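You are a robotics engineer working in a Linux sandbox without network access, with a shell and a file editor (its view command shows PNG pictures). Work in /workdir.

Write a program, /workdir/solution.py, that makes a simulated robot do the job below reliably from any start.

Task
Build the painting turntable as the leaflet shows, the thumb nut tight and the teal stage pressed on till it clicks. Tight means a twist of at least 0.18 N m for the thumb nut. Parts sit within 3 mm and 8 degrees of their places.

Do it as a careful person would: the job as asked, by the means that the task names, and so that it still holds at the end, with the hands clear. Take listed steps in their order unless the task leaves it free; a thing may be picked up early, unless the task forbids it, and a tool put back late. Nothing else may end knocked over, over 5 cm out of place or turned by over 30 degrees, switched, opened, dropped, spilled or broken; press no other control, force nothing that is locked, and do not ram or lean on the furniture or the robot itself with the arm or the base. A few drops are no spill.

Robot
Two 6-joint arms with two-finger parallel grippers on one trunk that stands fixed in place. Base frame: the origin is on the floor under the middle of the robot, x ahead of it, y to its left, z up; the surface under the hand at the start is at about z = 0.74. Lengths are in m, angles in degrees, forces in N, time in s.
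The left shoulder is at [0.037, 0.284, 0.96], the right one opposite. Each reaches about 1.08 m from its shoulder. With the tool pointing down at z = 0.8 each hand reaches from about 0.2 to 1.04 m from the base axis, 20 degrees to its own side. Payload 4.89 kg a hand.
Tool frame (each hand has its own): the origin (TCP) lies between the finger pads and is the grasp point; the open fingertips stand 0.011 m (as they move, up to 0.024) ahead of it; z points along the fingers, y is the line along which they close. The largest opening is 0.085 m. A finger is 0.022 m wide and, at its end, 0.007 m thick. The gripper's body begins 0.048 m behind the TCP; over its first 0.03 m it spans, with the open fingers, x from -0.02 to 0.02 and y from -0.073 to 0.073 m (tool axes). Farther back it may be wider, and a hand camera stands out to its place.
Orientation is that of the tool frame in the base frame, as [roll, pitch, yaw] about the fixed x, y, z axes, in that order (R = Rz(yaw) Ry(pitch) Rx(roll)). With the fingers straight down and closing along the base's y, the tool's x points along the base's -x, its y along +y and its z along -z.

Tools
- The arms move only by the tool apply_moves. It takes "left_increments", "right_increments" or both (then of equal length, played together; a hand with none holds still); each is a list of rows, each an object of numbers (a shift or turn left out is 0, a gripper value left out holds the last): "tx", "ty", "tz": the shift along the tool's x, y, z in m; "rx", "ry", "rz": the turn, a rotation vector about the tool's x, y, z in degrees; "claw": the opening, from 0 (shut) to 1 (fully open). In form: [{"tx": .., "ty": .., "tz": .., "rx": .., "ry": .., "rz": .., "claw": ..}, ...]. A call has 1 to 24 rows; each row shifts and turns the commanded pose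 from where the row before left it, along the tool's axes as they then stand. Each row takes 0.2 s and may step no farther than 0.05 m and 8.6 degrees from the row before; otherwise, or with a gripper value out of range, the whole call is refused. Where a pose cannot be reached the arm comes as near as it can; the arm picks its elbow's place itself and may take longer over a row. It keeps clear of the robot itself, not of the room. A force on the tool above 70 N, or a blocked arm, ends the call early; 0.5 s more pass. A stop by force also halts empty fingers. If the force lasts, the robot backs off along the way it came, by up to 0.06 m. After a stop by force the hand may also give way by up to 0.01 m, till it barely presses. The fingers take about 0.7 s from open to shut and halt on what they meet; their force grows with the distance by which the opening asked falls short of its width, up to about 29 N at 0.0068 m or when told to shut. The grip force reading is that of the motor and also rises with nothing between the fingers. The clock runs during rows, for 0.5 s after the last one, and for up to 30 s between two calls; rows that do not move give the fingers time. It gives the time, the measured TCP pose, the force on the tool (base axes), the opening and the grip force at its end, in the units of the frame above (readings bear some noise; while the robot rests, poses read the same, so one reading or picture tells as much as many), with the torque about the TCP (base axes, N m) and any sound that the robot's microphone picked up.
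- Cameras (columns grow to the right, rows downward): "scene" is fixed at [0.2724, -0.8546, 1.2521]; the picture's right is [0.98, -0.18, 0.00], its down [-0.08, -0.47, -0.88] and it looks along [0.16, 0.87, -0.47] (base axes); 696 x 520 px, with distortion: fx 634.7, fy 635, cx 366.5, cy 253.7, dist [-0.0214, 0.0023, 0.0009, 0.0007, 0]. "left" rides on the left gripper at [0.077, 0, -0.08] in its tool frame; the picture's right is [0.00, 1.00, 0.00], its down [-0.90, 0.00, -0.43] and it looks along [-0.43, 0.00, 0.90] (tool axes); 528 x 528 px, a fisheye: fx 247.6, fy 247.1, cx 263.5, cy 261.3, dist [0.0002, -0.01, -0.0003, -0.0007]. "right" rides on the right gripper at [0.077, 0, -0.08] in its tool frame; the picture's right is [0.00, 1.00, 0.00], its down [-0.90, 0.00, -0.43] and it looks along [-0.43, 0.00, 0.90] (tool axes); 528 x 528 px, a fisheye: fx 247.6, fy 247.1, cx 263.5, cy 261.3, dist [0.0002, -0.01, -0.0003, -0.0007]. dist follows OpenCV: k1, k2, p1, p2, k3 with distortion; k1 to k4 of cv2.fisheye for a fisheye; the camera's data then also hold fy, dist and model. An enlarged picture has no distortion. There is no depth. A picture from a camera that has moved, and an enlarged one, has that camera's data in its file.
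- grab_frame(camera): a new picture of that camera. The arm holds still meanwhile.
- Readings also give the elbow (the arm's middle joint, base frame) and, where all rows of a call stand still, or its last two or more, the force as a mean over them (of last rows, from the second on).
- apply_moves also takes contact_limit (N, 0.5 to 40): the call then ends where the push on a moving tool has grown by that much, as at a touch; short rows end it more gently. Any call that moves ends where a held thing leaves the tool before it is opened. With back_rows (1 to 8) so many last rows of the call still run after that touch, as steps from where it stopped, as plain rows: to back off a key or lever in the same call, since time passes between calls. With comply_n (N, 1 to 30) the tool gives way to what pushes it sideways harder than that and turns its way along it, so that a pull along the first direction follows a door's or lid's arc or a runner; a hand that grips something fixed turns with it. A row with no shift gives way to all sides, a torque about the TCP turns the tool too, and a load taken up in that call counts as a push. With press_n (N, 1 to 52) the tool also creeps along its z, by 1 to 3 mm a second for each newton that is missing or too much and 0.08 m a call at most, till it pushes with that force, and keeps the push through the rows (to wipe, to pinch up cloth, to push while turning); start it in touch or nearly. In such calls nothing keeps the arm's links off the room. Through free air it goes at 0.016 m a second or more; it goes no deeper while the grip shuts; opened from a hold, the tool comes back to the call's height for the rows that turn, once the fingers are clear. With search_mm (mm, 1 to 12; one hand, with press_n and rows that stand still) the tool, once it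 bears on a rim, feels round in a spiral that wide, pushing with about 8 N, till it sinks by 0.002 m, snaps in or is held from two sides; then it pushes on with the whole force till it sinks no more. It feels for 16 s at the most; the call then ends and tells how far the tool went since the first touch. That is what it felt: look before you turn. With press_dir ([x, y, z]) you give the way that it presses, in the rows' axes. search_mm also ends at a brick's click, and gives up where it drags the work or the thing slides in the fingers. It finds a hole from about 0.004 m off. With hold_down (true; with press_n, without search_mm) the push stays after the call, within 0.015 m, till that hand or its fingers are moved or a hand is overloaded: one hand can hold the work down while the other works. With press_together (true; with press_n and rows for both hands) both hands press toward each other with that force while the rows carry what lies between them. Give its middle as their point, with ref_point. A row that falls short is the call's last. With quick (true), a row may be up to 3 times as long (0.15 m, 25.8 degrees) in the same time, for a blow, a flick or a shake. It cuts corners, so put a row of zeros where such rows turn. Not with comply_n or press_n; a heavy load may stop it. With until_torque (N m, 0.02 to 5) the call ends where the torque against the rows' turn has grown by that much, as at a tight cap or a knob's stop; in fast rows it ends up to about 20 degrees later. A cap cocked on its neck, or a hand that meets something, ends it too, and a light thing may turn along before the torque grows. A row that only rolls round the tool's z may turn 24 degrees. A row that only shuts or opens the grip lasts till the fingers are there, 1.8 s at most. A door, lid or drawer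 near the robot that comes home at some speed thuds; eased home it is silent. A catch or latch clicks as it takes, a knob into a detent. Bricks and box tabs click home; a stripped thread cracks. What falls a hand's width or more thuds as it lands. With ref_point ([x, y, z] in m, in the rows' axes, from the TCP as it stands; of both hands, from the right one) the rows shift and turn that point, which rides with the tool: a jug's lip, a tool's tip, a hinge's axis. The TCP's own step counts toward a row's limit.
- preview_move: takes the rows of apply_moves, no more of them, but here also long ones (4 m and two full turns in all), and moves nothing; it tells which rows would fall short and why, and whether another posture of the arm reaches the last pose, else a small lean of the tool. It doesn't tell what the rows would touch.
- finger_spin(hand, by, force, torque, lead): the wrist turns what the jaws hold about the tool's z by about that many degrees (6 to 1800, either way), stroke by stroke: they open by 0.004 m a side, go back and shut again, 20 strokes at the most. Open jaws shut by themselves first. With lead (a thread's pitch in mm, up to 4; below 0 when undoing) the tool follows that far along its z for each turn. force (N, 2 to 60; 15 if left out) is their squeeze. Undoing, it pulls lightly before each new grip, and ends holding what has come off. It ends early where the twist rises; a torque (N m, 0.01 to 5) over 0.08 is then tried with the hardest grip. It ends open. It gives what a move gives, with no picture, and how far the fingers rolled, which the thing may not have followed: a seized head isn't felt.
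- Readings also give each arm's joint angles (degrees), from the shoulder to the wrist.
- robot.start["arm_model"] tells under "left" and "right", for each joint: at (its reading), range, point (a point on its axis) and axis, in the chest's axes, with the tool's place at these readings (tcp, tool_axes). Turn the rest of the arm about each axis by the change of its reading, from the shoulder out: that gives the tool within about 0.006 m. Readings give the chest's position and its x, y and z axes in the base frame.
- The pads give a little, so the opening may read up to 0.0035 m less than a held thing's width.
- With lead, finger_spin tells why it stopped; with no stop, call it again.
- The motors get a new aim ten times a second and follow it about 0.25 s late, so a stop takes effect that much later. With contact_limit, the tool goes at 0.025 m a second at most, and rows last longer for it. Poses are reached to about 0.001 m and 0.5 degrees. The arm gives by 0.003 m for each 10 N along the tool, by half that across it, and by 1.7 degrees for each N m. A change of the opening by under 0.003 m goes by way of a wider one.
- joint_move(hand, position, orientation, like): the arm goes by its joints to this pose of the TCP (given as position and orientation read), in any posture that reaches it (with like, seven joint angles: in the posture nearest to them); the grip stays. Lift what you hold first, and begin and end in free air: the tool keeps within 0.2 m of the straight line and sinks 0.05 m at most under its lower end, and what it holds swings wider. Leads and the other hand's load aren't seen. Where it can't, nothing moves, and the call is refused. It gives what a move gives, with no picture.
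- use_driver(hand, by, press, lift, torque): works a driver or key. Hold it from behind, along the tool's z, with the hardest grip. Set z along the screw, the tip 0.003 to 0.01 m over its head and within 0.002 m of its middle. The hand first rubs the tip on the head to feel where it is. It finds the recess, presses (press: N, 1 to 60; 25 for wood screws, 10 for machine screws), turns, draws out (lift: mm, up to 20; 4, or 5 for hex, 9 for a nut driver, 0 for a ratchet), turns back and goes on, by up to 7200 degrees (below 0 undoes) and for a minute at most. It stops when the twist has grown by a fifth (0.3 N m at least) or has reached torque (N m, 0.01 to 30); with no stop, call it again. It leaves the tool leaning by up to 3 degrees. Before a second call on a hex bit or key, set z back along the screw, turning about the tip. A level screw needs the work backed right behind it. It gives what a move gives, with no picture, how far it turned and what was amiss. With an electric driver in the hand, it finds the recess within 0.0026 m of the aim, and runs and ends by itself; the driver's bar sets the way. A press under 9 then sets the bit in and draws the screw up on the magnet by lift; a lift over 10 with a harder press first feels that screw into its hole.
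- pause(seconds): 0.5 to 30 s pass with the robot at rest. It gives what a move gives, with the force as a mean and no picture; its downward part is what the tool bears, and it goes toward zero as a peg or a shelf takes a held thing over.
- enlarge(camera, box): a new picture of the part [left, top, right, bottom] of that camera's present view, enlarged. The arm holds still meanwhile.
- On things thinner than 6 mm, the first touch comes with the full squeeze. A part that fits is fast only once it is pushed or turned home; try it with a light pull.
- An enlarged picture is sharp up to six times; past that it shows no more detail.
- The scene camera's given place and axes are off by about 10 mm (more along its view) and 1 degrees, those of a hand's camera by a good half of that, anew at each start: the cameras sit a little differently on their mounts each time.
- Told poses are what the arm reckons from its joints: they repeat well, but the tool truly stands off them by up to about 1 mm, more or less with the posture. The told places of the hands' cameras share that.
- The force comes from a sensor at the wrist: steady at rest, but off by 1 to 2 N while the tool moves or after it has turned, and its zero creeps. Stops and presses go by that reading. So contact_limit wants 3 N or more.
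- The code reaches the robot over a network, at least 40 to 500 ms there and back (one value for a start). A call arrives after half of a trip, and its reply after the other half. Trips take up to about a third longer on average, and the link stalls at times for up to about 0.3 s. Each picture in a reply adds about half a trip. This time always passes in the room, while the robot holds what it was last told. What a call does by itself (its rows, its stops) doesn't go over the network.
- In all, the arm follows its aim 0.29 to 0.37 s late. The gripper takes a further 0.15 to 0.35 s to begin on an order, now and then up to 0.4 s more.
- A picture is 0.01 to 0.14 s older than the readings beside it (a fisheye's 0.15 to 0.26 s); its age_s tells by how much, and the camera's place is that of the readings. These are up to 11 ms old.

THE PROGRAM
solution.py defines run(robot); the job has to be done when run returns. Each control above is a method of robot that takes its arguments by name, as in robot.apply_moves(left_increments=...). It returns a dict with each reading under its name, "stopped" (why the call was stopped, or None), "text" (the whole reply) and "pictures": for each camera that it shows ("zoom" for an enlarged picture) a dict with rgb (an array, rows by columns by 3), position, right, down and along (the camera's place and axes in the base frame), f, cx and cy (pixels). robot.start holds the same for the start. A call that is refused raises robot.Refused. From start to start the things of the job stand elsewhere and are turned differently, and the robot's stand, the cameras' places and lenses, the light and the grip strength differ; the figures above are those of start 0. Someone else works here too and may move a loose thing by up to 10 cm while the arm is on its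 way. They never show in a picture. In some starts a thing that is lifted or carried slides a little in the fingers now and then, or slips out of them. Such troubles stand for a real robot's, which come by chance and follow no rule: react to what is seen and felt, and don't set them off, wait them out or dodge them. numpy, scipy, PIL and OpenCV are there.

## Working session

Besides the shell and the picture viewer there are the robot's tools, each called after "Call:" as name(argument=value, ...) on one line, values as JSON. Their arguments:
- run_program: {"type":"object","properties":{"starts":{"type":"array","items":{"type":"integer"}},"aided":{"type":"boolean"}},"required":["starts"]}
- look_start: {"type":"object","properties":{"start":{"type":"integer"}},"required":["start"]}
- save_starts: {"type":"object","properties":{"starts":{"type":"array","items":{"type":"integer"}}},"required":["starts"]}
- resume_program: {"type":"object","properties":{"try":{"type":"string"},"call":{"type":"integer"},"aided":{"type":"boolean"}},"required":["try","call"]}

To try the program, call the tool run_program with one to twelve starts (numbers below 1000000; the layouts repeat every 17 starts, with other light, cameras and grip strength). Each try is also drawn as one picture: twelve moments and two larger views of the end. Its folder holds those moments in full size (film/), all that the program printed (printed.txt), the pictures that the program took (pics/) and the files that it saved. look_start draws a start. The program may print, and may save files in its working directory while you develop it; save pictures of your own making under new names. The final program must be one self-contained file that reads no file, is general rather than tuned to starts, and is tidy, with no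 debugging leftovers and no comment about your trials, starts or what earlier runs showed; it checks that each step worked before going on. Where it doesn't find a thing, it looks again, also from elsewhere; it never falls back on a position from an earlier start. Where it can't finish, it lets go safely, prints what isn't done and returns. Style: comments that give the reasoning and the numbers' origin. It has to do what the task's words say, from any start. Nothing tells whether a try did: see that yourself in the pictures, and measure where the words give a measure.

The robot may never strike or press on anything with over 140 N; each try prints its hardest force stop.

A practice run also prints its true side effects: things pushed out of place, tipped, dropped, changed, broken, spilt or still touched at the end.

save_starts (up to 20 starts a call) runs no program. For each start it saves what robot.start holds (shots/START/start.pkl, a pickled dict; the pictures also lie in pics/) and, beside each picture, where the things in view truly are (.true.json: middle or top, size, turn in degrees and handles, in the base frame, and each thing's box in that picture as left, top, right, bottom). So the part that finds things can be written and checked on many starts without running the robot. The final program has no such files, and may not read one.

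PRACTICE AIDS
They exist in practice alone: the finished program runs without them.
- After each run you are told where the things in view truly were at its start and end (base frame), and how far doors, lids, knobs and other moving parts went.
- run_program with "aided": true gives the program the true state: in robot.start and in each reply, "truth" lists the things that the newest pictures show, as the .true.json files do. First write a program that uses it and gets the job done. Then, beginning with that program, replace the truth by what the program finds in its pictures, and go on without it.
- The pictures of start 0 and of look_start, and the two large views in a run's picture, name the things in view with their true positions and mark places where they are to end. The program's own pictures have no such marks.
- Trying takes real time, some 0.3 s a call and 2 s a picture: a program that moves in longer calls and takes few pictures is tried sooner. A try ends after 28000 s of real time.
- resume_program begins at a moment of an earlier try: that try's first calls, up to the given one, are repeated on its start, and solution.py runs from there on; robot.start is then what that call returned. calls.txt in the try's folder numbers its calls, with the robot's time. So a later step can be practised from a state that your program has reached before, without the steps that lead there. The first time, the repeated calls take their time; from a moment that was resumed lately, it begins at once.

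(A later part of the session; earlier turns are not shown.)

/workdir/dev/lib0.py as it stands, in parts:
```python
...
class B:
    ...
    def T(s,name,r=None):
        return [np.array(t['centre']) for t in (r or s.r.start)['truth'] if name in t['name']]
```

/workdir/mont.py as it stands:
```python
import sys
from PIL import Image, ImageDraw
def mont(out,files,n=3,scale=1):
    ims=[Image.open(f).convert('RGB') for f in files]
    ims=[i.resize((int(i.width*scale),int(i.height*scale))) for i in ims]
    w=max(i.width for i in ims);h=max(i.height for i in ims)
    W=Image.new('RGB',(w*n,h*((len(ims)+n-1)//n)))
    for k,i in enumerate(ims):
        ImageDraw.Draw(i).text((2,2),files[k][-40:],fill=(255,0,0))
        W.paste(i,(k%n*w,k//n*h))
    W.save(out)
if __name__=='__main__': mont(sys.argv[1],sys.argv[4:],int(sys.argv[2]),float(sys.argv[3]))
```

```bash
cd /workdir; ls runs; cat runs/003*/printed.txt
```

```text
002_start14
003_start14
go [ 0.4  -0.45  0.9 ] t 2.6 [0.3996, -0.4497, 0.9] [-179.8, 0.4, -119.9] F [0.2, 0.5, 1.2] T [-0.01, 0.0, 0.05] op 0.0853 0.0
time: 2.6
left_position: [0.5275, 0.1886, 1.0401]
left_orientation: [-180.0, 0.1, 180.0]
left_contact_force: [-0.5, 0.0, 0.2]
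left_torque: [0.03, -0.07, 0.01]
left_opening: 0.0853
left_gripper_force: 0.0
left_joint angles: [11.4, 3.5, 0.0, 101.7, 105.2, 90.0, 11.5]
left_elbow: [0.0839, 0.4081, 1.3839]
right_position: [0.3996, -0.4497, 0.9]
right_orientation: [-179.8, 0.4, -119.9]
right_contact_force: [0.2, 0.5, 1.2]
right_torque: [-0.01, 0.0, 0.05]
right_opening: 0.0853
right_gripper_force: 0.0
right_joint angles: [-28.4, -14.4, 0.0, 140.3, 126.2, 89.6, -88.6]
right_elbow: [-0.0298, -0.3641, 1.372]
right joints allow a turn about the tool's z of: [260.0, -80.0]
chest position: [-0.0002, -0.0, 0.96]
chest axes: [[1.0, 0.0, 0.0002], [0.0, 1.0, -0.0001], [-0.0002, 0.0001, 1.0]] dict_keys(['stopped', 'text', 'time', 'left_position', 'left_orientation', 'left_contact_force', 'left_torque', 'left_opening', 'left_gripper_force', 'left_joint angles', 'left_elbow', 'right_position', 'right_orientation', 'right_contact_force', 'right_torque', 'right_opening', 'right_gripper_force', 'right_joint angles', 'right_elbow', "right joints allow a turn about the tool's z of", 'chest position', 'chest axes', 'truth', 'pictures']) dict_keys([]) 3.088380813598633
pause t 3.7 [0.4, -0.4497, 0.9002] [-179.8, 0.2, -120.0] F [0.4, 0.3, 0.8] T [-0.01, 0.01, 0.05] op 0.0853 0.2
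pause t 4.8 [0.4, -0.4497, 0.9002] [-179.8, 0.2, -120.0] F [0.6, 0.2, 0.9] T [0.0, 0.04, 0.05] op 0.0853 0.0
claw 0.0850 t 5.7 [0.4, -0.4497, 0.9002] [-179.8, 0.2, -120.0] F [0.3, 0.2, 0.7] T [0.01, 0.01, 0.05] op 0.0853 0.0
pause t 6.8 [0.4, -0.4497, 0.9002] [-179.8, 0.2, -120.0] F [0.7, 0.1, 0.9] T [0.02, 0.07, 0.05] op 0.0853 0.1
claw 0.0600 t 8.6 [0.4, -0.4496, 0.9002] [-179.8, 0.2, -120.0] F [0.8, 0.0, 1.0] T [0.02, 0.08, 0.06] op 0.0603 0.0
pause t 9.6 [0.4, -0.4496, 0.9002] [-179.8, 0.2, -120.0] F [0.3, 0.4, 1.4] T [-0.04, 0.01, 0.06] op 0.0603 0.0
claw 0.0400 t 11.2 [0.4, -0.4497, 0.9002] [-179.8, 0.2, -120.0] F [0.4, 0.3, 0.8] T [-0.02, 0.04, 0.06] op 0.0403 0.0
pause t 12.3 [0.4, -0.4496, 0.9002] [-179.8, 0.2, -120.0] F [0.4, 0.1, 1.5] T [0.01, 0.02, 0.07] op 0.0403 0.0
claw 0.0280 t 14.4 [0.4, -0.4496, 0.9002] [-179.8, 0.2, -120.0] F [0.3, 0.3, 1.5] T [-0.01, 0.02, 0.06] op 0.0283 0.0
pause t 15.5 [0.4, -0.4496, 0.9002] [-179.8, 0.2, -120.0] F [0.1, 0.4, 1.3] T [0.0, -0.02, 0.05] op 0.0283 0.0
claw 0.0190 t 17.0 [0.4, -0.4496, 0.9002] [-179.8, 0.2, -120.0] F [0.7, 0.0, 1.1] T [0.03, 0.07, 0.06] op 0.0192 0.0
pause t 18.1 [0.4, -0.4496, 0.9002] [-179.8, 0.2, -120.0] F [0.4, 0.2, 1.4] T [0.0, 0.02, 0.05] op 0.0192 0.1
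claw 0.0000 t 19.7 [0.4, -0.4496, 0.9002] [-179.8, 0.2, -120.0] F [0.6, 0.5, 1.3] T [-0.04, 0.06, 0.06] op 0.0 26.7
pause t 20.8 [0.4, -0.4496, 0.9002] [-179.8, 0.2, -120.0] F [0.4, 0.2, 1.2] T [0.01, 0.04, 0.05] op 0.0 26.0
go [ 0.4  -0.45  0.9 ] t 24.2 [0.3994, -0.4505, 0.8999] [-179.9, -0.2, 150.0] F [0.2, 0.2, -0.5] T [-0.05, 0.04, -0.07] op 0.0 25.8
real 40.88312387466431
go [ 0.571 -0.062  0.87 ] t 26.6 [0.5708, -0.062, 0.8693] [179.8, 0.0, 180.0] F [-0.3, 0.4, -0.2] T [-0.03, -0.05, -0.01] op 0.0853 0.0
pause t 27.7 [0.571, -0.0615, 0.8696] [-180.0, 0.1, -180.0] F [0.1, 0.6, -0.1] T [-0.07, 0.0, -0.02] op 0.0853 0.0
go [ 0.571 -0.062  0.87 ] t 31.0 [0.5711, -0.0615, 0.8696] [180.0, 0.0, -89.8] F [-1.2, 0.8, 0.7] T [-0.09, -0.15, -0.03] op 0.0853 0.0
pause t 32.0 [0.571, -0.0615, 0.8696] [180.0, 0.0, -89.9] F [-0.9, 1.0, 0.5] T [-0.14, -0.09, -0.02] op 0.0853 0.0
go [ 0.571 -0.062  0.87 ] t 35.3 [0.571, -0.0616, 0.8696] [180.0, 0.1, 179.9] F [-0.1, 0.7, -0.2] T [-0.09, -0.03, 0.0] op 0.0853 0.0
pause t 36.4 [0.571, -0.0616, 0.8695] [-180.0, 0.1, -179.9] F [-0.4, 0.6, -0.5] T [-0.08, -0.06, -0.01] op 0.0853 0.0
go [ 0.571 -0.062  0.87 ] t 39.6 [0.5708, -0.0619, 0.8693] [-179.6, -0.2, 89.7] F [0.6, -0.5, -1.2] T [0.11, 0.0, 0.03] op 0.0853 0.0
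pause t 40.7 [0.5708, -0.0619, 0.8693] [-179.6, -0.2, 89.9] F [0.5, -0.8, -0.8] T [0.14, 0.01, 0.01] op 0.0853 0.1
go [ 0.571 -0.062  1.   ] t 42.3 [0.5704, -0.0619, 1.0002] [-180.0, 0.0, 89.9] F [0.9, 0.1, -0.8] T [0.01, 0.06, -0.03] op 0.0853 0.0
pause t 43.4 [0.5705, -0.0621, 1.0] [-180.0, 0.0, 89.9] F [0.5, -0.7, 0.0] T [0.11, 0.0, -0.04] op 0.0853 0.1
go [ 0.571 -0.062  1.   ] t 46.6 [0.5705, -0.0621, 1.0] [180.0, 0.1, 179.9] F [-0.1, 0.3, -0.1] T [-0.05, -0.04, -0.03] op 0.0853 0.1
pause t 47.7 [0.5705, -0.0621, 1.0] [180.0, 0.1, 179.8] F [-0.2, -0.1, -0.3] T [0.04, -0.06, -0.03] op 0.0853 0.0
go [0.491 0.018 0.9  ] t 49.4 [0.4911, 0.0187, 0.8995] [-179.8, 0.1, -179.7] F [-0.2, 0.4, 0.0] T [-0.01, -0.03, -0.02] op 0.0853 0.1
pause t 50.5 [0.4913, 0.0185, 0.8998] [-179.9, 0.0, -179.7] F [-0.1, 0.5, -0.4] T [-0.05, -0.06, 0.0] op 0.0853 0.0
go [ 0.621 -0.122  0.9  ] t 52.3 [0.6208, -0.1229, 0.9006] [179.8, 0.1, 179.8] F [0.0, 0.3, 0.1] T [-0.02, -0.02, 0.01] op 0.0853 0.1
pause t 53.4 [0.6207, -0.1224, 0.9004] [180.0, 0.2, 179.8] F [0.1, 0.6, -0.1] T [-0.07, -0.01, -0.01] op 0.0853 0.0
go [ 0.571 -0.062  0.87 ] t 54.8 [0.5701, -0.0625, 0.8698] [-179.8, -20.0, 180.0] F [-2.2, -0.6, 0.0] T [0.1, -0.31, -0.04] op 0.0853 0.1
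pause t 55.9 [0.5708, -0.0628, 0.8699] [-179.9, -20.2, 179.9] F [-2.3, -1.2, 0.2] T [0.17, -0.35, -0.07] op 0.0853 0.0
go [ 0.571 -0.062  0.87 ] t 58.0 [0.5708, -0.062, 0.8705] [-180.0, 20.1, 180.0] F [2.4, 0.7, -0.8] T [-0.08, 0.27, -0.04] op 0.0853 0.0
pause t 59.0 [0.5707, -0.0621, 0.8702] [179.9, 20.1, 179.9] F [2.4, 0.4, -0.4] T [-0.04, 0.3, -0.02] op 0.0853 0.0
go [ 0.571 -0.062  0.84 ] t 60.5 [0.5706, -0.0621, 0.8396] [-179.9, 0.2, -179.5] F [0.2, 0.5, 0.1] T [-0.06, 0.0, 0.02] op 0.0853 0.0
pause t 61.6 [0.5705, -0.0621, 0.8397] [-179.9, 0.2, -179.5] F [0.4, 0.2, -0.1] T [-0.02, 0.05, -0.01] op 0.0853 0.1
real 96.46549320220947
go [0.444 0.225 0.87 ] t 64.2 [0.4454, 0.2258, 0.8704] [-179.9, -0.1, 179.9] F [0.1, 0.2, -0.8] T [0.0, -0.01, -0.04] op 0.0853 0.0
pause t 65.2 [0.4458, 0.2255, 0.8706] [179.8, -0.2, -180.0] F [-0.5, 0.1, -0.7] T [0.0, -0.08, -0.02] op 0.0853 0.0
go [ 0.574 -0.305  0.87 ] t 67.5 [0.5744, -0.3052, 0.8694] [-179.9, 0.0, 179.9] F [0.1, -0.1, 0.1] T [0.03, 0.01, -0.03] op 0.0853 0.0
pause t 68.6 [0.5744, -0.3053, 0.8694] [-179.9, -0.1, 179.9] F [0.5, 0.0, -0.1] T [-0.03, 0.08, 0.0] op 0.0853 0.2
go [ 0.395 -0.508  0.87 ] t 71.0 [0.3945, -0.5082, 0.8697] [179.8, 0.2, 179.9] F [0.2, 0.6, 0.4] T [-0.07, 0.04, -0.03] op 0.0853 0.1
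pause t 72.0 [0.3947, -0.5082, 0.8698] [-179.9, -0.1, 179.9] F [0.4, 0.3, 0.1] T [-0.05, 0.05, -0.02] op 0.0853 0.0
go [ 0.418 -0.274  0.87 ] t 74.2 [0.4173, -0.2739, 0.8706] [-179.6, -0.1, 179.9] F [0.1, -0.2, 0.2] T [0.04, -0.01, -0.03] op 0.0853 0.0
pause t 75.3 [0.4175, -0.2742, 0.8706] [-179.9, 0.0, 179.9] F [0.2, -0.1, 0.1] T [0.01, 0.01, -0.03] op 0.0853 0.1
go [ 0.339 -0.366  0.87 ] t 77.1 [0.3397, -0.3657, 0.8691] [179.7, 0.2, 179.9] F [0.0, 0.3, 0.3] T [-0.01, 0.02, -0.01] op 0.0853 0.0
pause t 78.2 [0.3399, -0.3657, 0.8692] [179.9, 0.0, 179.9] F [0.1, 0.4, 0.2] T [-0.04, 0.02, -0.02] op 0.0853 0.0
```

```bash
cd /workdir/runs/003*; ls pics/*zoom.png | wc -l; F=(pics/*zoom.png); python3 ../../mont.py ../../m1.png 4 0.75 ${F[@]:0:13};  python3 ../../mont.py ../../m2.png 4 0.8 ${F[@]:13:12}; python3 ../../mont.py ../../m3.png 4 0.75 ${F[@]:25:10}
```

```text
35
```

View /workdir/m1.png

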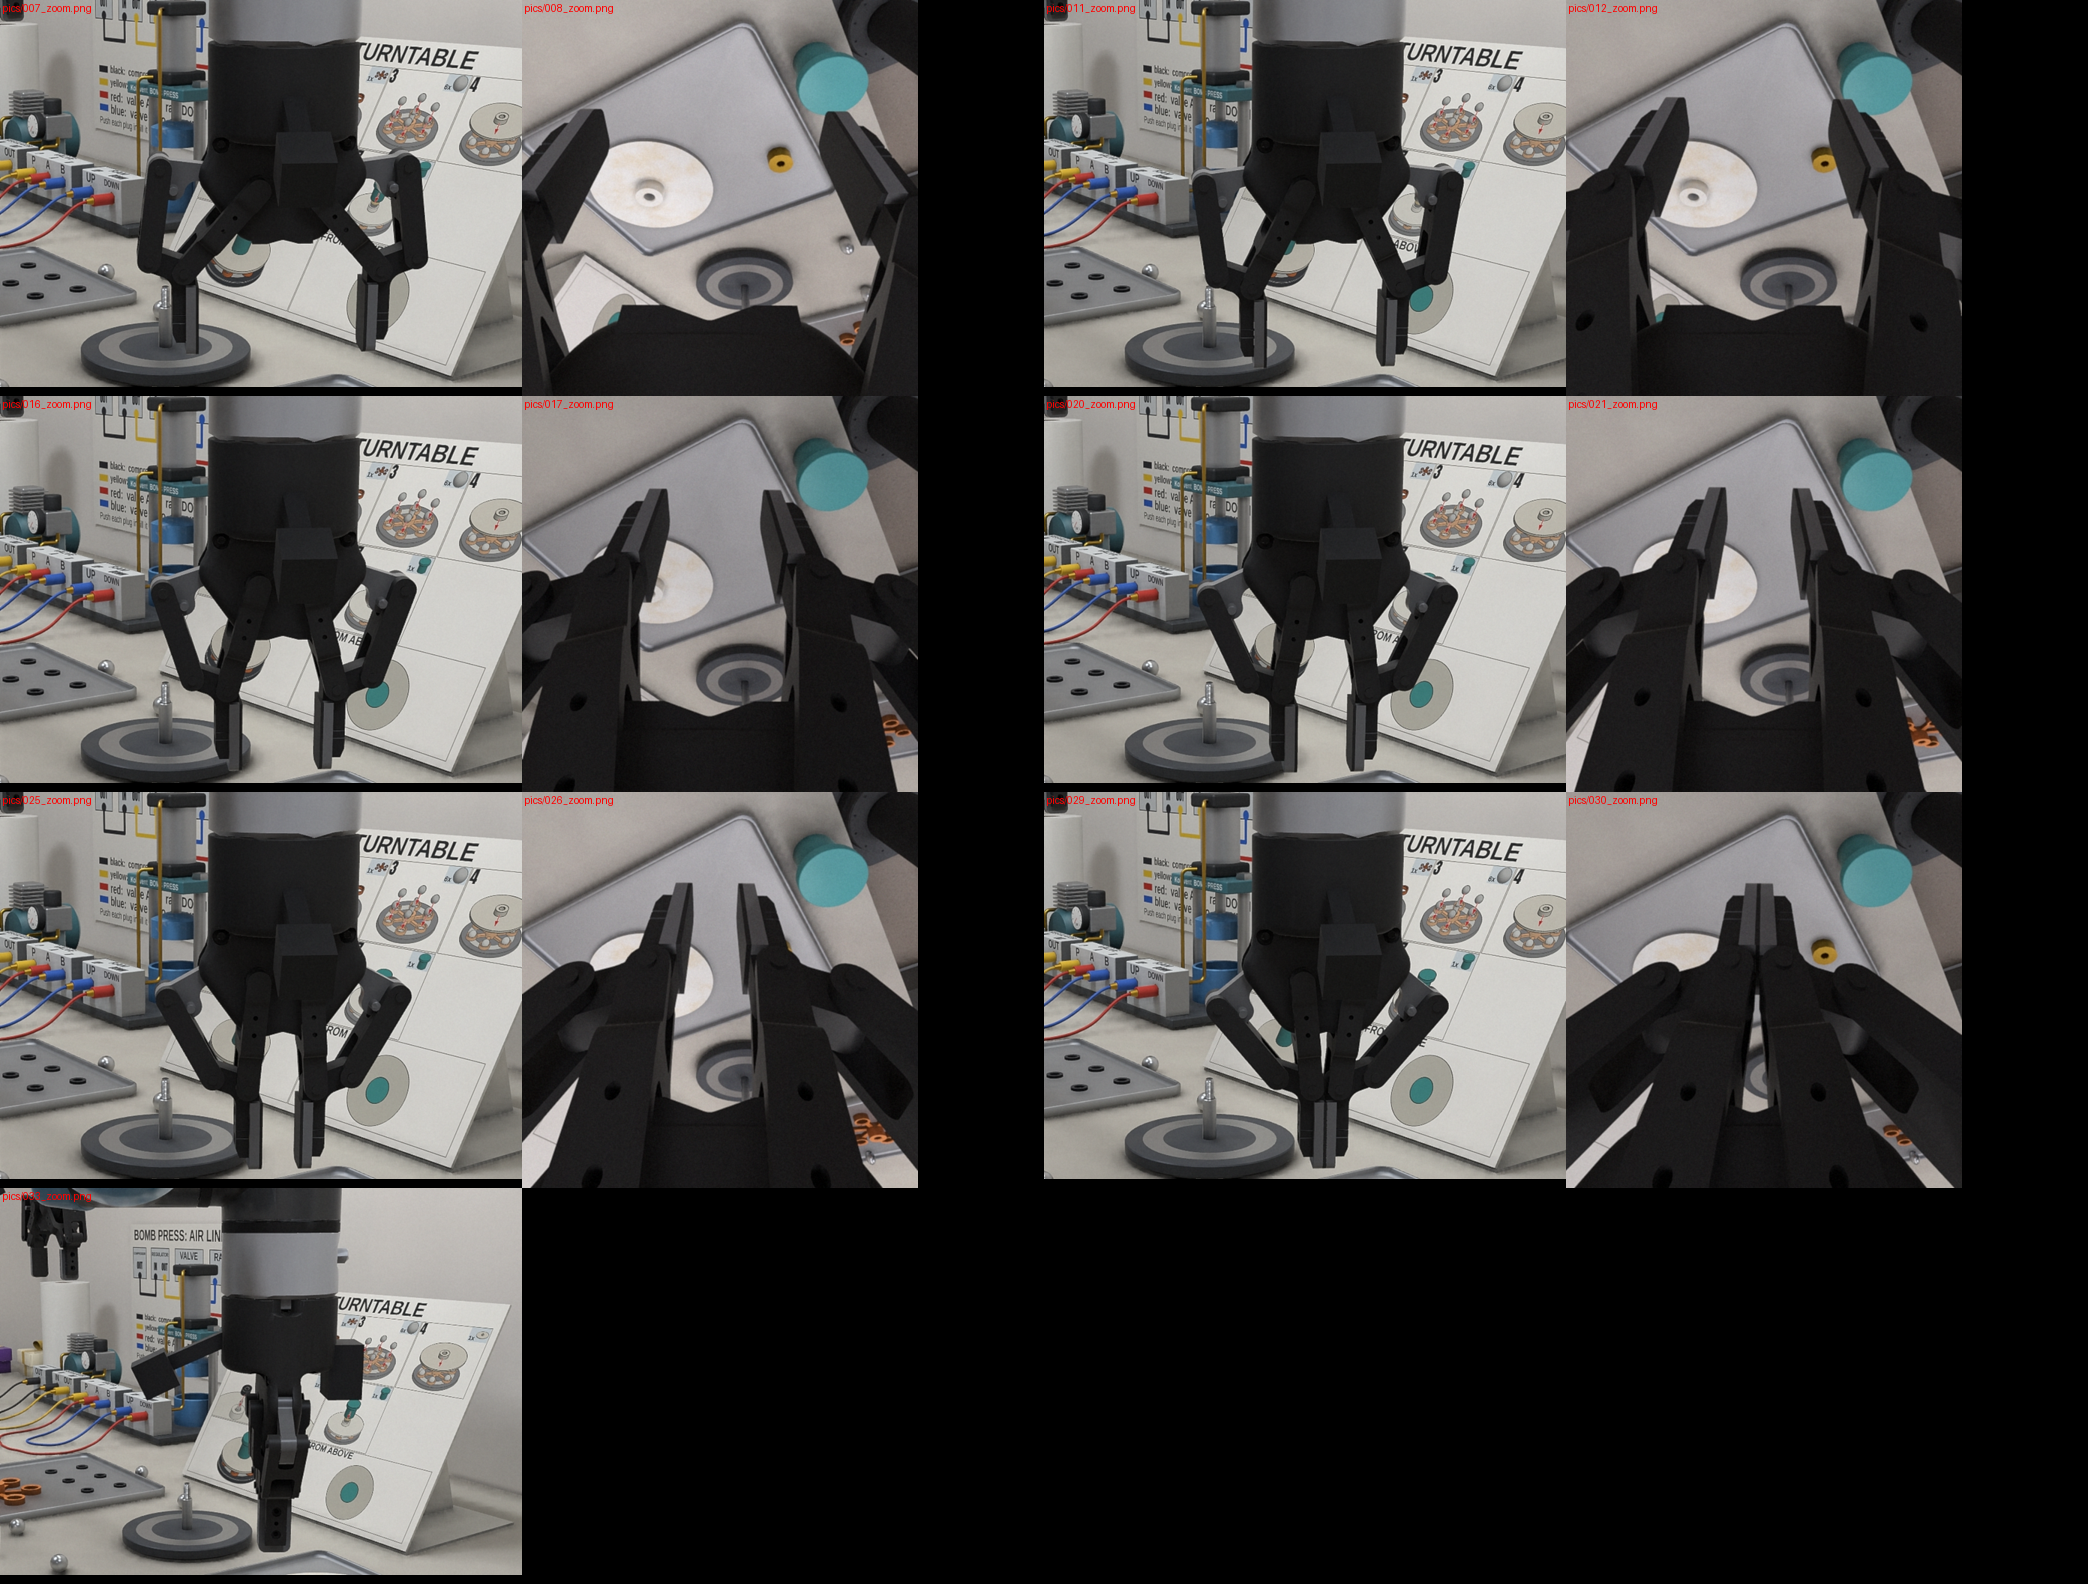

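View /workdir/m2.png

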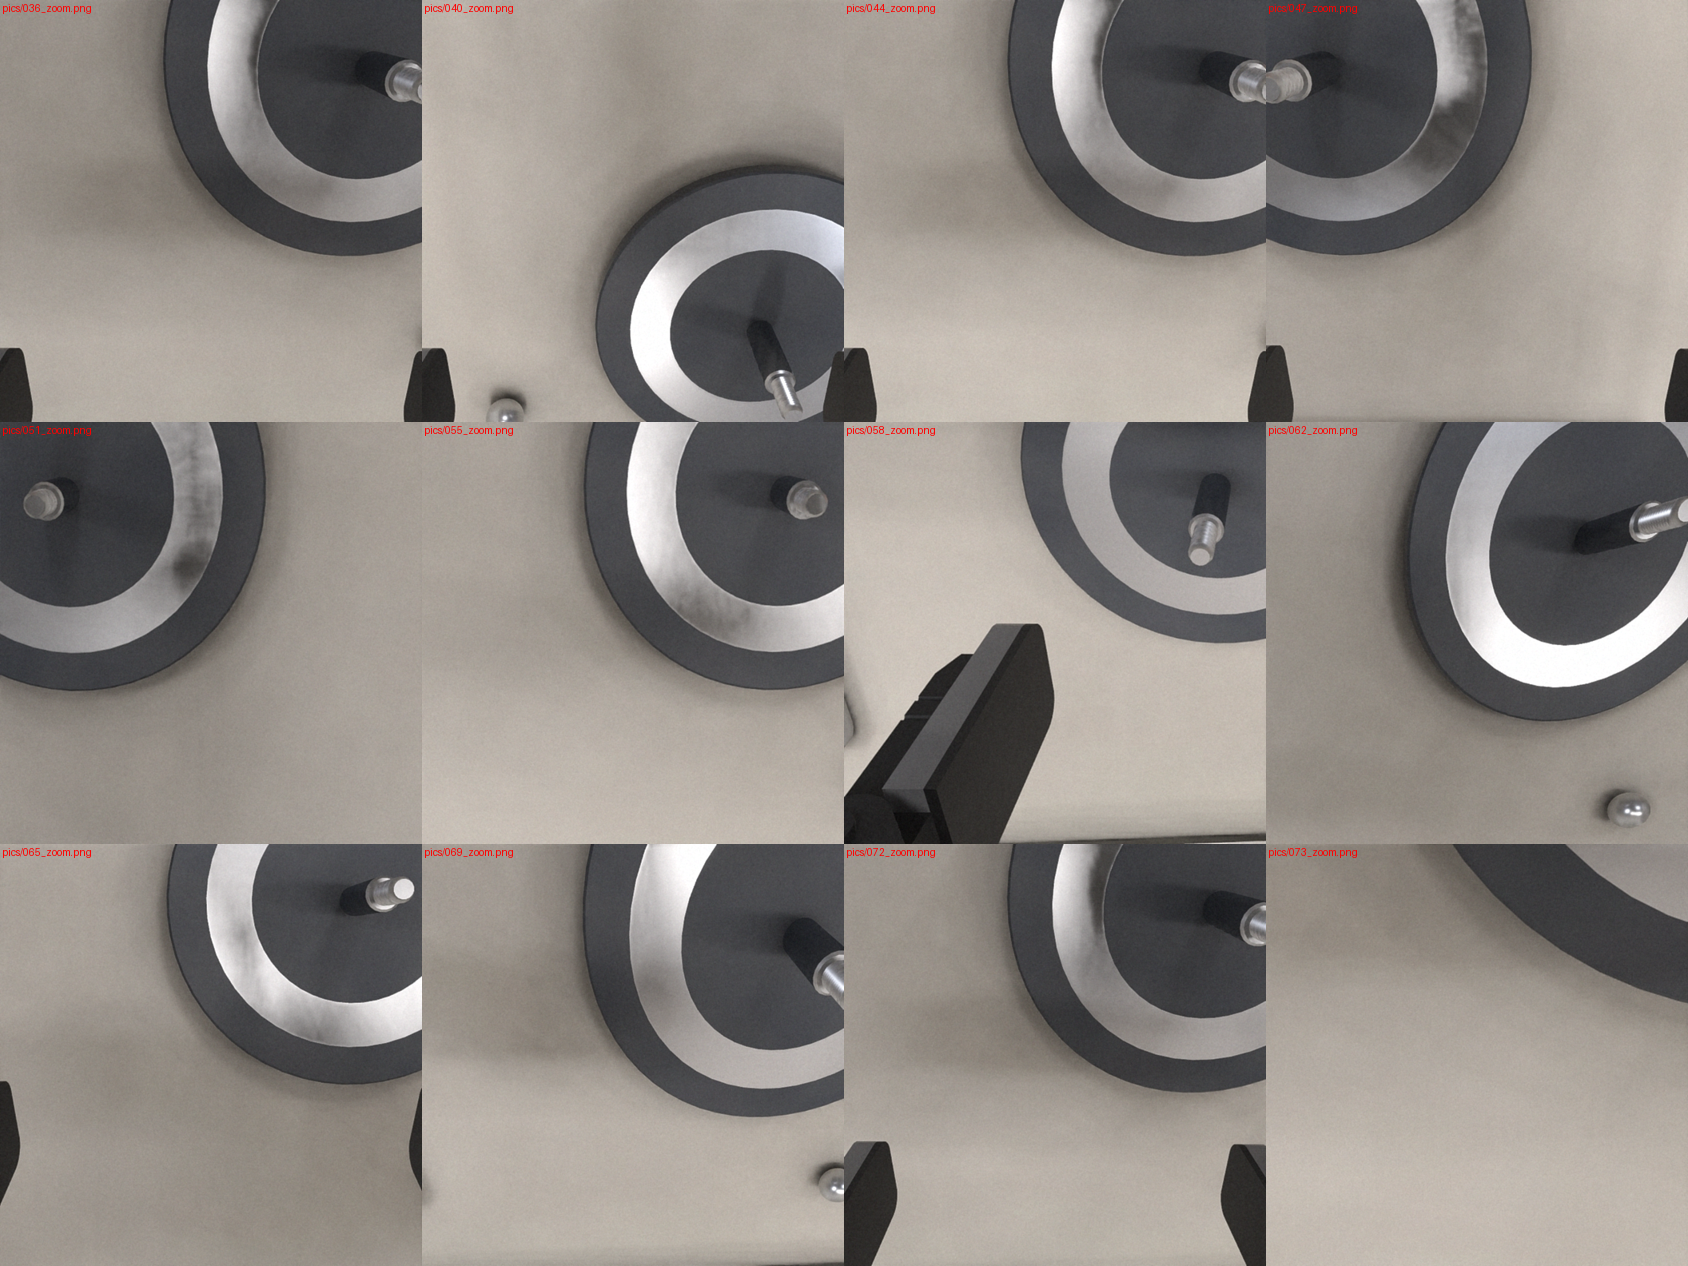

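View /workdir/m3.png

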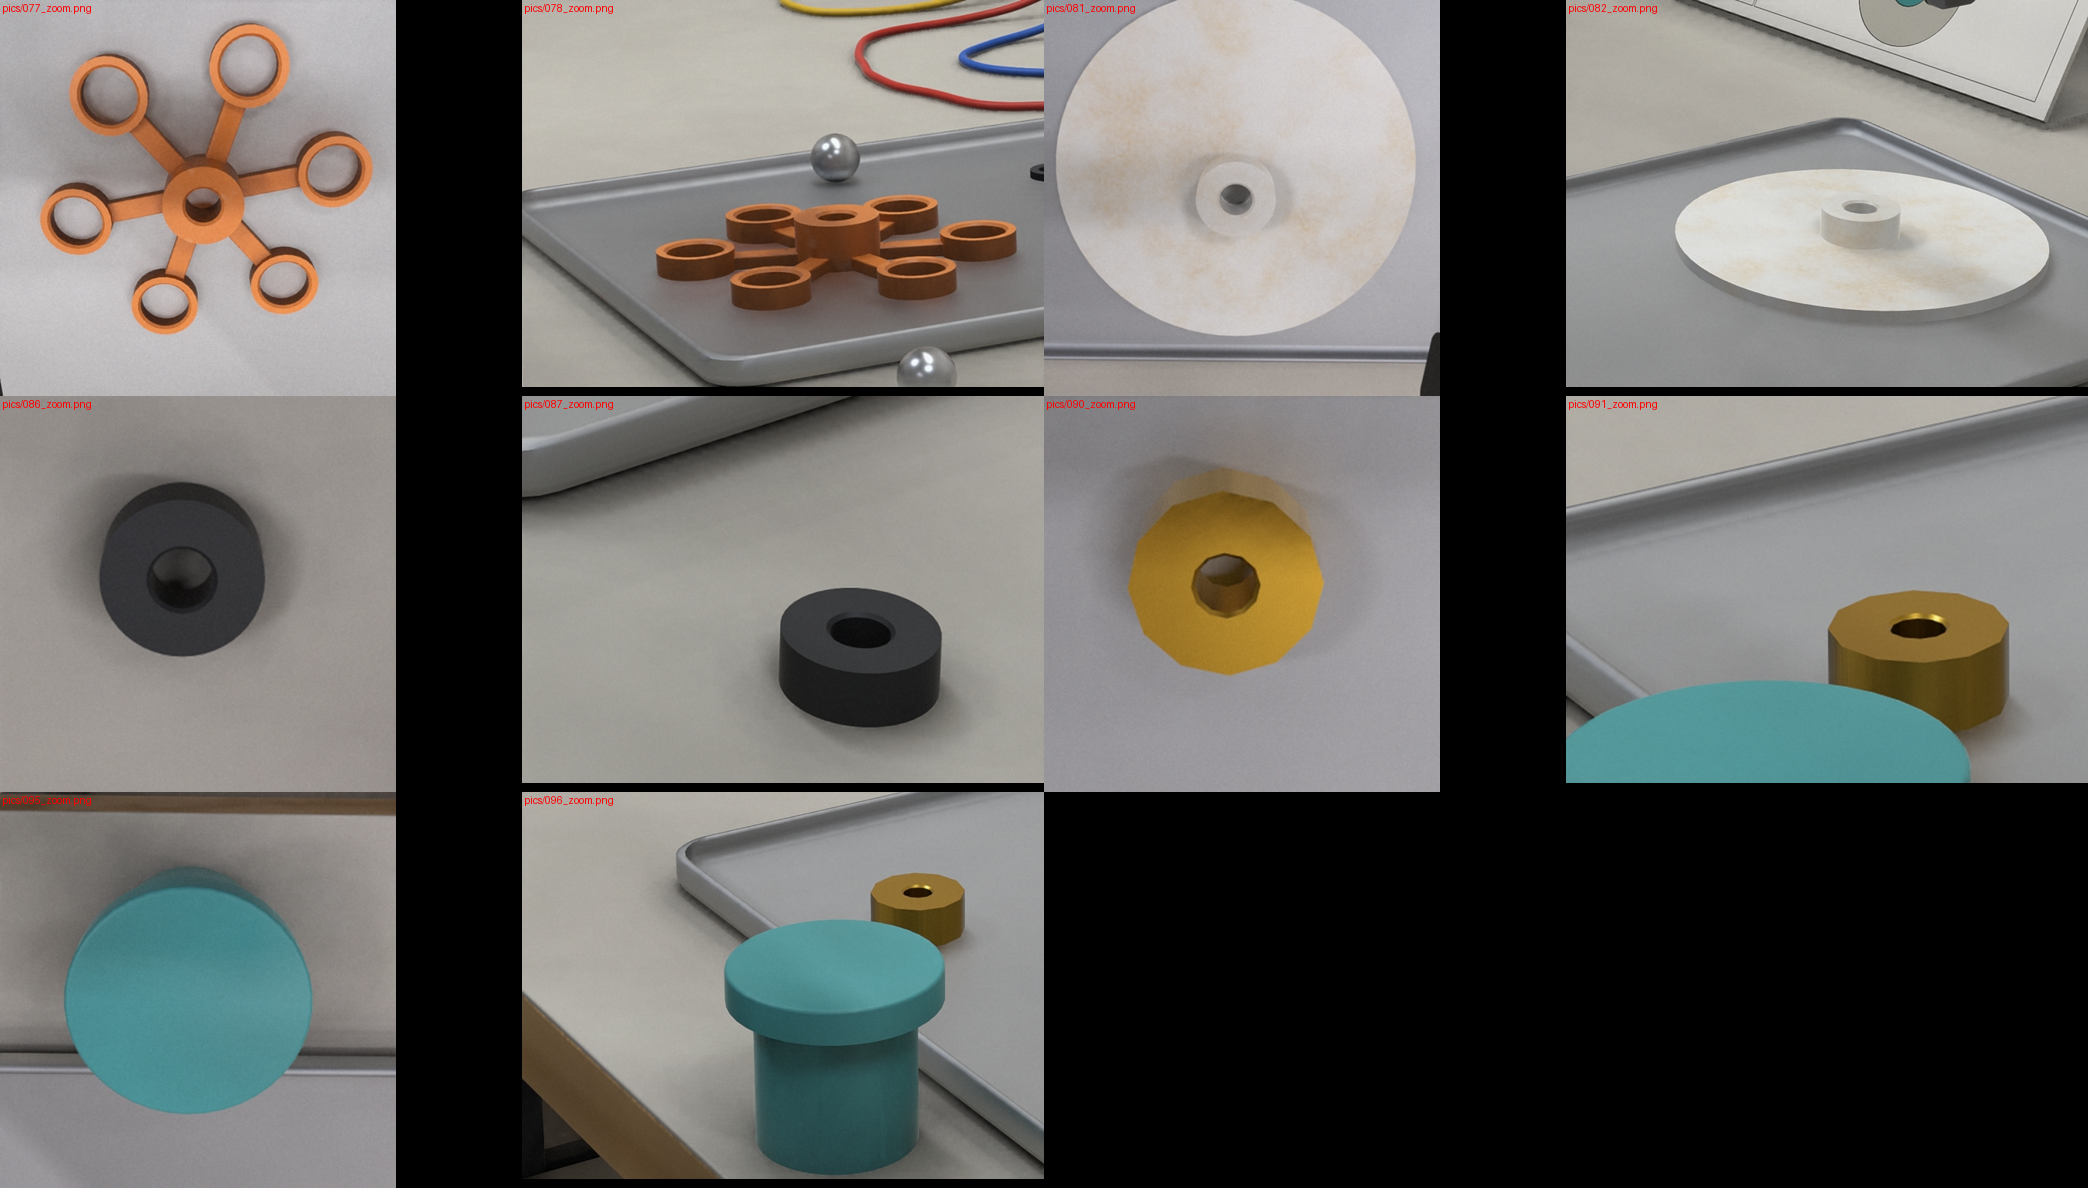

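```bash
cd /workdir; cat > dev/a1.py <<'E'
import pickle,numpy as np,sys
from scipy.spatial.transform import Rotation as Rot
np.set_printoptions(precision=3,suppress=True,linewidth=200)
L=pickle.load(open('runs/003_start14/log.pkl','rb'))
def rel(c,st,h):
    p=np.array(st[h+'_position']);R=Rot.from_euler('xyz',st[h+'_orientation'],degrees=True).as_matrix()
    A=np.array([c['right'],c['down'],c['along']])@R
    a=np.radians(25.5)
    A0=np.array([[0,1,0],[-np.cos(a),0,-np.sin(a)],[-np.sin(a),0,np.cos(a)]])
    return R.T@(c['position']-p)*1000,Rot.from_matrix(A.T@A0).as_rotvec(degrees=True)
for e in L:
    h=e['cam']
    if h=='scene': continue
    print(h,e['tag'],*rel(e['pic'],e['state'],h),e['box'],e['pic']['f'],e['pic']['cx'],e['pic']['cy'],[t['centre'] for t in e['truth'] if 'base' in t['name']])
for s in range(17):
    d=pickle.load(open(f'shots/{s}/start.pkl','rb'))
    for h in('left','right'):
        c=d['pictures'][h];print(s,h,*rel(c,d,h),c['f'],c['fy'],c['cx'],c['cy'],c['dist'],c['rgb'].shape,d[h+'_orientation'])
E
python3 dev/a1.py
```

```text
right own0.085 [ 78.01    1.52  -79.479] [0.177 0.064 0.003] [141, 218, 386, 464] 352.5 263.8 79.2 [[0.571, -0.062, 0.774]]
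right own0.06 [ 78.097   1.47  -79.479] [ 0.179  0.062 -0.001] [141, 218, 386, 464] 352.5 263.8 79.2 [[0.571, -0.062, 0.774]]
right own0.04 [ 78.183   1.42  -79.479] [ 0.179  0.062 -0.001] [141, 218, 386, 464] 352.5 263.8 79.2 [[0.571, -0.062, 0.774]]
right own0.028 [ 78.183   1.42  -79.479] [ 0.179  0.065 -0.001] [141, 218, 386, 464] 352.5 263.8 79.2 [[0.571, -0.062, 0.774]]
right own0.019 [ 78.183   1.42  -79.479] [ 0.179  0.065 -0.001] [141, 218, 386, 464] 352.5 263.8 79.2 [[0.571, -0.062, 0.774]]
right own0 [ 78.183   1.42  -79.479] [0.178 0.061 0.001] [141, 218, 386, 464] 352.5 263.8 79.2 [[0.571, -0.062, 0.774]]
left cal [ 76.661   0.8   -79.634] [ 0.145 -0.058 -0.016] [173, 154, 353, 334] 646.3 265.4 318.9 [[0.514, -0.006, 0.774]]
left cal [ 76.101  -0.267 -79.5  ] [0.067 0.134 0.018] [173, 153, 354, 334] 640.9 263.8 320.2 [[0.514, -0.006, 0.774]]
left cal [ 76.76    0.734 -79.634] [ 0.137 -0.078  0.025] [173, 154, 353, 334] 646.3 265.4 318.9 [[0.514, -0.006, 0.774]]
left cal [ 77.679   0.11  -79.532] [-0.126 -0.074  0.002] [175, 155, 355, 335] 646.7 259.0 315.6 [[0.514, -0.006, 0.774]]
left cal [ 78.1     0.064 -80.1  ] [-0.075 -0.107  0.004] [206, 151, 322, 267] 1028.6 261.3 503.3 [[0.514, -0.006, 0.774]]
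left cal [ 76.566   1.332 -79.934] [ 0.126 -0.04   0.012] [206, 151, 322, 267] 1028.6 261.3 503.3 [[0.514, -0.006, 0.774]]
left cal [ 76.998   0.464 -79.701] [ 0.114 -0.109  0.021] [125, 233, 260, 367] 796.4 539.3 108.9 [[0.514, -0.006, 0.774]]
left cal [ 76.824   0.631 -79.969] [ 0.136 -0.073 -0.034] [248, 101, 410, 263] 581.3 46.4 523.2 [[0.514, -0.006, 0.774]]
left cal [ 76.837   0.783 -79.67 ] [ 0.15  -0.117  0.016] [179, 203, 350, 374] 678.0 260.4 174.6 [[0.514, -0.006, 0.774]]
left cal [ 76.517   0.866 -79.858] [ 0.129 -0.052 -0.079] [166, 102, 361, 297] 534.8 263.8 438.8 [[0.514, -0.006, 0.774]]
left cal [ 76.615   0.932 -79.87 ] [ 0.162 -0.113  0.04 ] [162, 157, 366, 361] 563.9 262.3 270.6 [[0.514, -0.006, 0.774]]
left spindle [ 76.615   0.932 -79.87 ] [ 0.162 -0.116  0.04 ] [214, 238, 313, 337] 1262.3 263.8 122.1 [[0.514, -0.006, 0.774]]
left cage [ 76.779   0.779 -79.93 ] [ 0.164 -0.061  0.039] [183, 163, 342, 322] 749.0 267.4 330.2 [[0.514, -0.006, 0.774]]
right platter [ 78.238  -0.375 -79.363] [ 0.131 -0.132  0.035] [174, 154, 355, 335] 642.2 260.6 317.0 [[0.514, -0.006, 0.774]]
right collar [ 78.339  -0.475 -79.563] [ 0.077 -0.127  0.022] [230, 207, 298, 275] 1876.8 259.8 422.7 [[0.514, -0.006, 0.774]]
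right nut [ 78.2    -0.275 -79.6  ] [ 0.111 -0.035  0.029] [230, 208, 298, 277] 1852.3 260.4 408.8 [[0.514, -0.006, 0.774]]
right stage [ 78.599  -0.398 -79.601] [ 0.108 -0.109  0.001] [201, 188, 325, 313] 996.7 265.9 311.5 [[0.514, -0.006, 0.774]]
0 left [ 76.501   0.566 -79.6  ] [0.07  0.046 0.097] 247.6 247.1 263.5 261.3 [ 0.    -0.01  -0.    -0.001] (528, 528, 3) [180.0, 0.0, 179.9]
0 right [ 78.3   0.5 -79.8] [0.057 0.065 0.16 ] 247.6 247.1 263.5 261.3 [ 0.    -0.01  -0.    -0.001] (528, 528, 3) [180.0, 0.0, 180.0]
1 left [ 76.398  -0.667 -79.6  ] [ 0.033  0.173 -0.049] 247.6 247.1 263.5 261.3 [ 0.    -0.01  -0.    -0.001] (528, 528, 3) [180.0, 0.0, 179.8]
1 right [ 75.8   0.9 -80. ] [ 0.046  0.114 -0.041] 247.6 247.1 263.5 261.3 [ 0.    -0.01  -0.    -0.001] (528, 528, 3) [180.0, 0.0, -180.0]
2 left [ 76.7   0.8 -79.7] [ 0.063  0.032 -0.016] 247.6 247.1 263.5 261.3 [ 0.    -0.01  -0.    -0.001] (528, 528, 3) [-180.0, 0.0, 180.0]
2 right [ 78.539  -0.3   -79.463] [ 0.102  0.027 -0.049] 247.6 247.1 263.5 261.3 [ 0.    -0.01  -0.    -0.001] (528, 528, 3) [-180.0, -0.1, 180.0]
3 left [ 76.5   0.8 -79.7] [-0.012 -0.035 -0.039] 247.6 247.1 263.5 261.3 [ 0.    -0.01  -0.    -0.001] (528, 528, 3) [180.0, 0.0, 180.0]
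3 right [ 78.362   0.324 -79.638] [0.008 0.037 0.023] 247.6 247.1 263.5 261.3 [ 0.    -0.01  -0.    -0.001] (528, 528, 3) [-179.9, 0.1, 179.9]
4 left [ 77.1  -0.7 -79.6] [ 0.029 -0.089  0.021] 247.6 247.1 263.5 261.3 [ 0.    -0.01  -0.    -0.001] (528, 528, 3) [180.0, 0.0, -180.0]
4 right [ 75.362   0.668 -79.632] [ 0.044 -0.099 -0.027] 247.6 247.1 263.5 261.3 [ 0.    -0.01  -0.    -0.001] (528, 528, 3) [180.0, 0.1, 179.9]
5 left [ 76.698   1.034 -79.7  ] [-0.04  -0.089  0.049] 247.6 247.1 263.5 261.3 [ 0.    -0.01  -0.    -0.001] (528, 528, 3) [180.0, 0.0, -179.9]
5 right [ 78.4  -0.5 -80.1] [-0.091 -0.094 -0.036] 247.6 247.1 263.5 261.3 [ 0.    -0.01  -0.    -0.001] (528, 528, 3) [-180.0, 0.0, 180.0]
6 left [ 76.9  -0.5 -79.9] [ 0.096  0.032 -0.063] 247.6 247.1 263.5 261.3 [ 0.    -0.01  -0.    -0.001] (528, 528, 3) [180.0, 0.0, -180.0]
6 right [ 75.5   0.6 -79.9] [ 0.073  0.057 -0.113] 247.6 247.1 263.5 261.3 [ 0.    -0.01  -0.    -0.001] (528, 528, 3) [-180.0, 0.0, 180.0]
7 left [ 77.061  -0.8   -79.635] [-0.07   0.088 -0.067] 247.6 247.1 263.5 261.3 [ 0.    -0.01  -0.    -0.001] (528, 528, 3) [-180.0, 0.1, -180.0]
7 right [ 75.   -0.3 -79.7] [-0.083  0.07  -0.089] 247.6 247.1 263.5 261.3 [ 0.    -0.01  -0.    -0.001] (528, 528, 3) [-180.0, 0.0, -180.0]
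8 left [ 77.3   0.8 -79.8] [0.135 0.045 0.048] 247.6 247.1 263.5 261.3 [ 0.    -0.01  -0.    -0.001] (528, 528, 3) [-180.0, 0.0, -180.0]
8 right [ 78.1    -0.761 -79.901] [0.064 0.052 0.028] 247.6 247.1 263.5 261.3 [ 0.    -0.01  -0.    -0.001] (528, 528, 3) [179.9, 0.0, 180.0]
9 left [ 76.739   0.839 -79.765] [ 0.031 -0.004 -0.01 ] 247.6 247.1 263.5 261.3 [ 0.    -0.01  -0.    -0.001] (528, 528, 3) [179.9, -0.1, 180.0]
9 right [ 78.4   0.  -79.7] [-0.041 -0.007  0.036] 247.6 247.1 263.5 261.3 [ 0.    -0.01  -0.    -0.001] (528, 528, 3) [180.0, 0.0, 180.0]
10 left [ 77.5  -0.7 -79.6] [-0.028  0.003  0.045] 247.6 247.1 263.5 261.3 [ 0.    -0.01  -0.    -0.001] (528, 528, 3) [180.0, 0.0, 180.0]
10 right [ 75.7  -0.4 -79.9] [-0.041  0.024  0.075] 247.6 247.1 263.5 261.3 [ 0.    -0.01  -0.    -0.001] (528, 528, 3) [180.0, 0.0, -180.0]
11 left [ 76.96    0.6   -80.034] [-0.051  0.024  0.118] 247.6 247.1 263.5 261.3 [ 0.    -0.01  -0.    -0.001] (528, 528, 3) [180.0, 0.1, -180.0]
11 right [ 78.1  -1.1 -79.8] [-0.006  0.009  0.068] 247.6 247.1 263.5 261.3 [ 0.    -0.01  -0.    -0.001] (528, 528, 3) [180.0, 0.0, 180.0]
12 left [ 77.1    -0.165 -79.8  ] [0.024 0.027 0.1  ] 247.6 247.1 263.5 261.3 [ 0.    -0.01  -0.    -0.001] (528, 528, 3) [180.0, 0.0, -179.9]
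12 right [ 75.7   0.1 -79.8] [0.045 0.006 0.04 ] 247.6 247.1 263.5 261.3 [ 0.    -0.01  -0.    -0.001] (528, 528, 3) [-180.0, 0.0, 180.0]
13 left [ 77.1  -0.6 -79.7] [0.076 0.091 0.021] 247.6 247.1 263.5 261.3 [ 0.    -0.01  -0.    -0.001] (528, 528, 3) [180.0, 0.0, 180.0]
13 right [ 75.6  -0.  -80. ] [ 0.113  0.129 -0.023] 247.6 247.1 263.5 261.3 [ 0.    -0.01  -0.    -0.001] (528, 528, 3) [-180.0, 0.0, 180.0]
14 left [ 76.661   1.    -79.634] [ 0.12  -0.045 -0.024] 247.6 247.1 263.5 261.3 [ 0.    -0.01  -0.    -0.001] (528, 528, 3) [-180.0, 0.1, 180.0]
14 right [ 78.5  -0.6 -79.8] [ 0.134 -0.063 -0.018] 247.6 247.1 263.5 261.3 [ 0.    -0.01  -0.    -0.001] (528, 528, 3) [-180.0, 0.0, 180.0]
15 left [ 76.239   0.2   -79.667] [-0.023  0.014 -0.057] 247.6 247.1 263.5 261.3 [ 0.    -0.01  -0.    -0.001] (528, 528, 3) [180.0, -0.1, -180.0]
15 right [ 77.339   1.361 -79.768] [-0.018  0.016 -0.005] 247.6 247.1 263.5 261.3 [ 0.    -0.01  -0.    -0.001] (528, 528, 3) [-179.9, -0.1, 180.0]
16 left [ 76.5   0.7 -79.3] [0.003 0.006 0.   ] 247.6 247.1 263.5 261.3 [ 0.    -0.01  -0.    -0.001] (528, 528, 3) [180.0, 0.0, 180.0]
16 right [ 78.3   0.5 -79.8] [ 0.    -0.037  0.009] 247.6 247.1 263.5 261.3 [ 0.    -0.01  -0.    -0.001] (528, 528, 3) [-180.0, 0.0, 180.0]
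```

```bash
cd /workdir; cat > dev/a2.py <<'E'
import pickle,numpy as np,sys,cv2
from scipy.spatial.transform import Rotation as Rot
from scipy.optimize import least_squares
from scipy import ndimage as ni
np.set_printoptions(precision=3,suppress=True,linewidth=200)
L=pickle.load(open('runs/003_start14/log.pkl','rb'))
a=np.radians(25.5)
A0=np.array([[0,1,0],[-np.cos(a),0,-np.sin(a)],[-np.sin(a),0,np.cos(a)]]);O0=np.array([.077,0,-.08])
def tool(e,mode):
    h=e['cam'];st=e['state'];c=e['pic']
    if mode=='tcp':
        return np.array(st[h+'_position']),Rot.from_euler('xyz',st[h+'_orientation'],degrees=True).as_matrix()
    R=Rot.from_matrix(np.array([c['right'],c['down'],c['along']]).T@A0).as_matrix()
    return c['position']-R@O0,R
def cam(e,m,mode):
    p,R=tool(e,mode)
    return p+R@(O0+m[:3]/1000),A0@Rot.from_rotvec(m[3:6],degrees=True).as_matrix().T@R.T
def proj(e,oA,P):
    v=(P-oA[0])@oA[1].T;c=e['pic'];return v[...,:2]/v[...,2:]*c['f']+[c['cx'],c['cy']]
def back(e,oA,uv,z,k=1):
    c=e['pic'];d=np.concatenate([(uv-[c['cx'],c['cy']])/c['f']/k,np.ones((len(uv),1))],1)@oA[1]
    return oA[0]+d*((z-oA[0][2])/d[:,2:])
def edges(e,oA,c,r,z,sign,w):
    g=ni.gaussian_filter(e['pic']['rgb'].astype(float).mean(2),0.7)
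    t=np.linspace(0,2*np.pi,180,endpoint=False);rr=r+np.linspace(-w,w,81)
    P=np.stack([c[0]+np.outer(np.cos(t),rr),c[1]+np.outer(np.sin(t),rr),np.full((180,81),z)],-1)
    uv=proj(e,oA,P);pr=ni.map_coordinates(g,[uv[...,1],uv[...,0]],order=1,cval=np.nan)
    d=ni.gaussian_filter1d(pr,2,axis=1,order=1)*sign
    ok=np.isfinite(pr).all(1);out=[]
    for i in np.where(ok)[0]:
        k=d[i].argmax()
        if 2<k<78 and d[i,k]>1:
            s=.5*(d[i,k-1]-d[i,k+1])/(d[i,k-1]-2*d[i,k]+d[i,k+1])
            out.append(uv[i,k]+s*(uv[i,k+1]-uv[i,k]))
    return np.array(out)
if __name__=='__main__':
  V=[e for e in L if e['tag']=='cal']
  for mode in('tcp','cam'):
   for freef in (0,1):
    x=np.array([0,0,0,0,0,0,514,-6,754,41,59,75.,0,0])
    for w in(.008,.003,.002):
        E=[[edges(e,cam(e,x,mode),x[6:8]/1e3,x[9+j]/1e3,(x[8]+(x[12] if j==2 else 0))/1e3,s,w) for j,s in enumerate((1,-1,1))] for e in V]
        def res(x,split=False):
            o=[[np.linalg.norm(back(e,cam(e,x,mode),uv,(x[8]+(x[12] if j==2 else 0))/1e3,1+x[13]/100*freef)[:,:2]*1e3-x[6:8],axis=1)-x[9+j] for j,uv in enumerate(Es)] for e,Es in zip(V,E)]
            return o if split else np.concatenate(sum(o,[]))
        x=least_squares(res,x,loss='cauchy',f_scale=w*100).x
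    print(mode,x,np.median(abs(res(x))))
    print(np.array([[np.median(abs(r)) for r in o] for o in res(x,True)]).T)
E
python3 dev/a2.py
```

```text
tcp [ -2.386  -1.877  -2.047   0.118   0.376  -0.539 514.24   -6.463 754.656  40.871  58.967  74.982  -1.272   0.   ] 0.07589184108719849
[[0.083 0.047 0.035 0.115 0.063 0.296 0.052 0.118 0.045 0.085 0.106]
 [0.06  0.064 0.046 0.103 0.055 0.257 0.068 0.103 0.038 0.083 0.134]
 [0.082 0.074 0.037 0.098 0.041 0.234 0.056 0.107 0.047 0.061 0.156]]
tcp [ -2.798  -1.937  -0.897   0.094   0.338  -0.534 514.281  -6.461 754.751  40.863  58.952  74.945  -1.229  -0.564] 0.07271241489069169
[[0.071 0.043 0.032 0.117 0.05  0.251 0.053 0.1   0.034 0.095 0.086]
 [0.069 0.054 0.043 0.087 0.068 0.23  0.061 0.093 0.04  0.077 0.144]
 [0.064 0.048 0.032 0.1   0.064 0.197 0.047 0.129 0.036 0.061 0.182]]
cam [ -2.733  -2.048  -2.341   0.066   0.407  -0.569 514.974  -6.333 755.044  40.745  58.804  74.756  -1.133   0.   ] 0.06523444228755437
[[0.094 0.067 0.033 0.109 0.048 0.043 0.053 0.072 0.048 0.045 0.216]
 [0.075 0.086 0.047 0.145 0.057 0.044 0.054 0.057 0.057 0.06  0.169]
 [0.058 0.172 0.043 0.134 0.08  0.039 0.078 0.086 0.042 0.059 0.139]]
cam [ -2.893  -2.072  -1.798   0.058   0.381  -0.567 515.008  -6.352 755.094  40.723  58.779  74.716  -1.106  -0.265] 0.06932129738754611
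[[0.091 0.074 0.031 0.122 0.059 0.062 0.056 0.081 0.04  0.046 0.193]
 [0.082 0.086 0.046 0.153 0.054 0.043 0.057 0.067 0.053 0.05  0.149]
 [0.054 0.166 0.044 0.141 0.075 0.036 0.091 0.096 0.041 0.043 0.136]]
```

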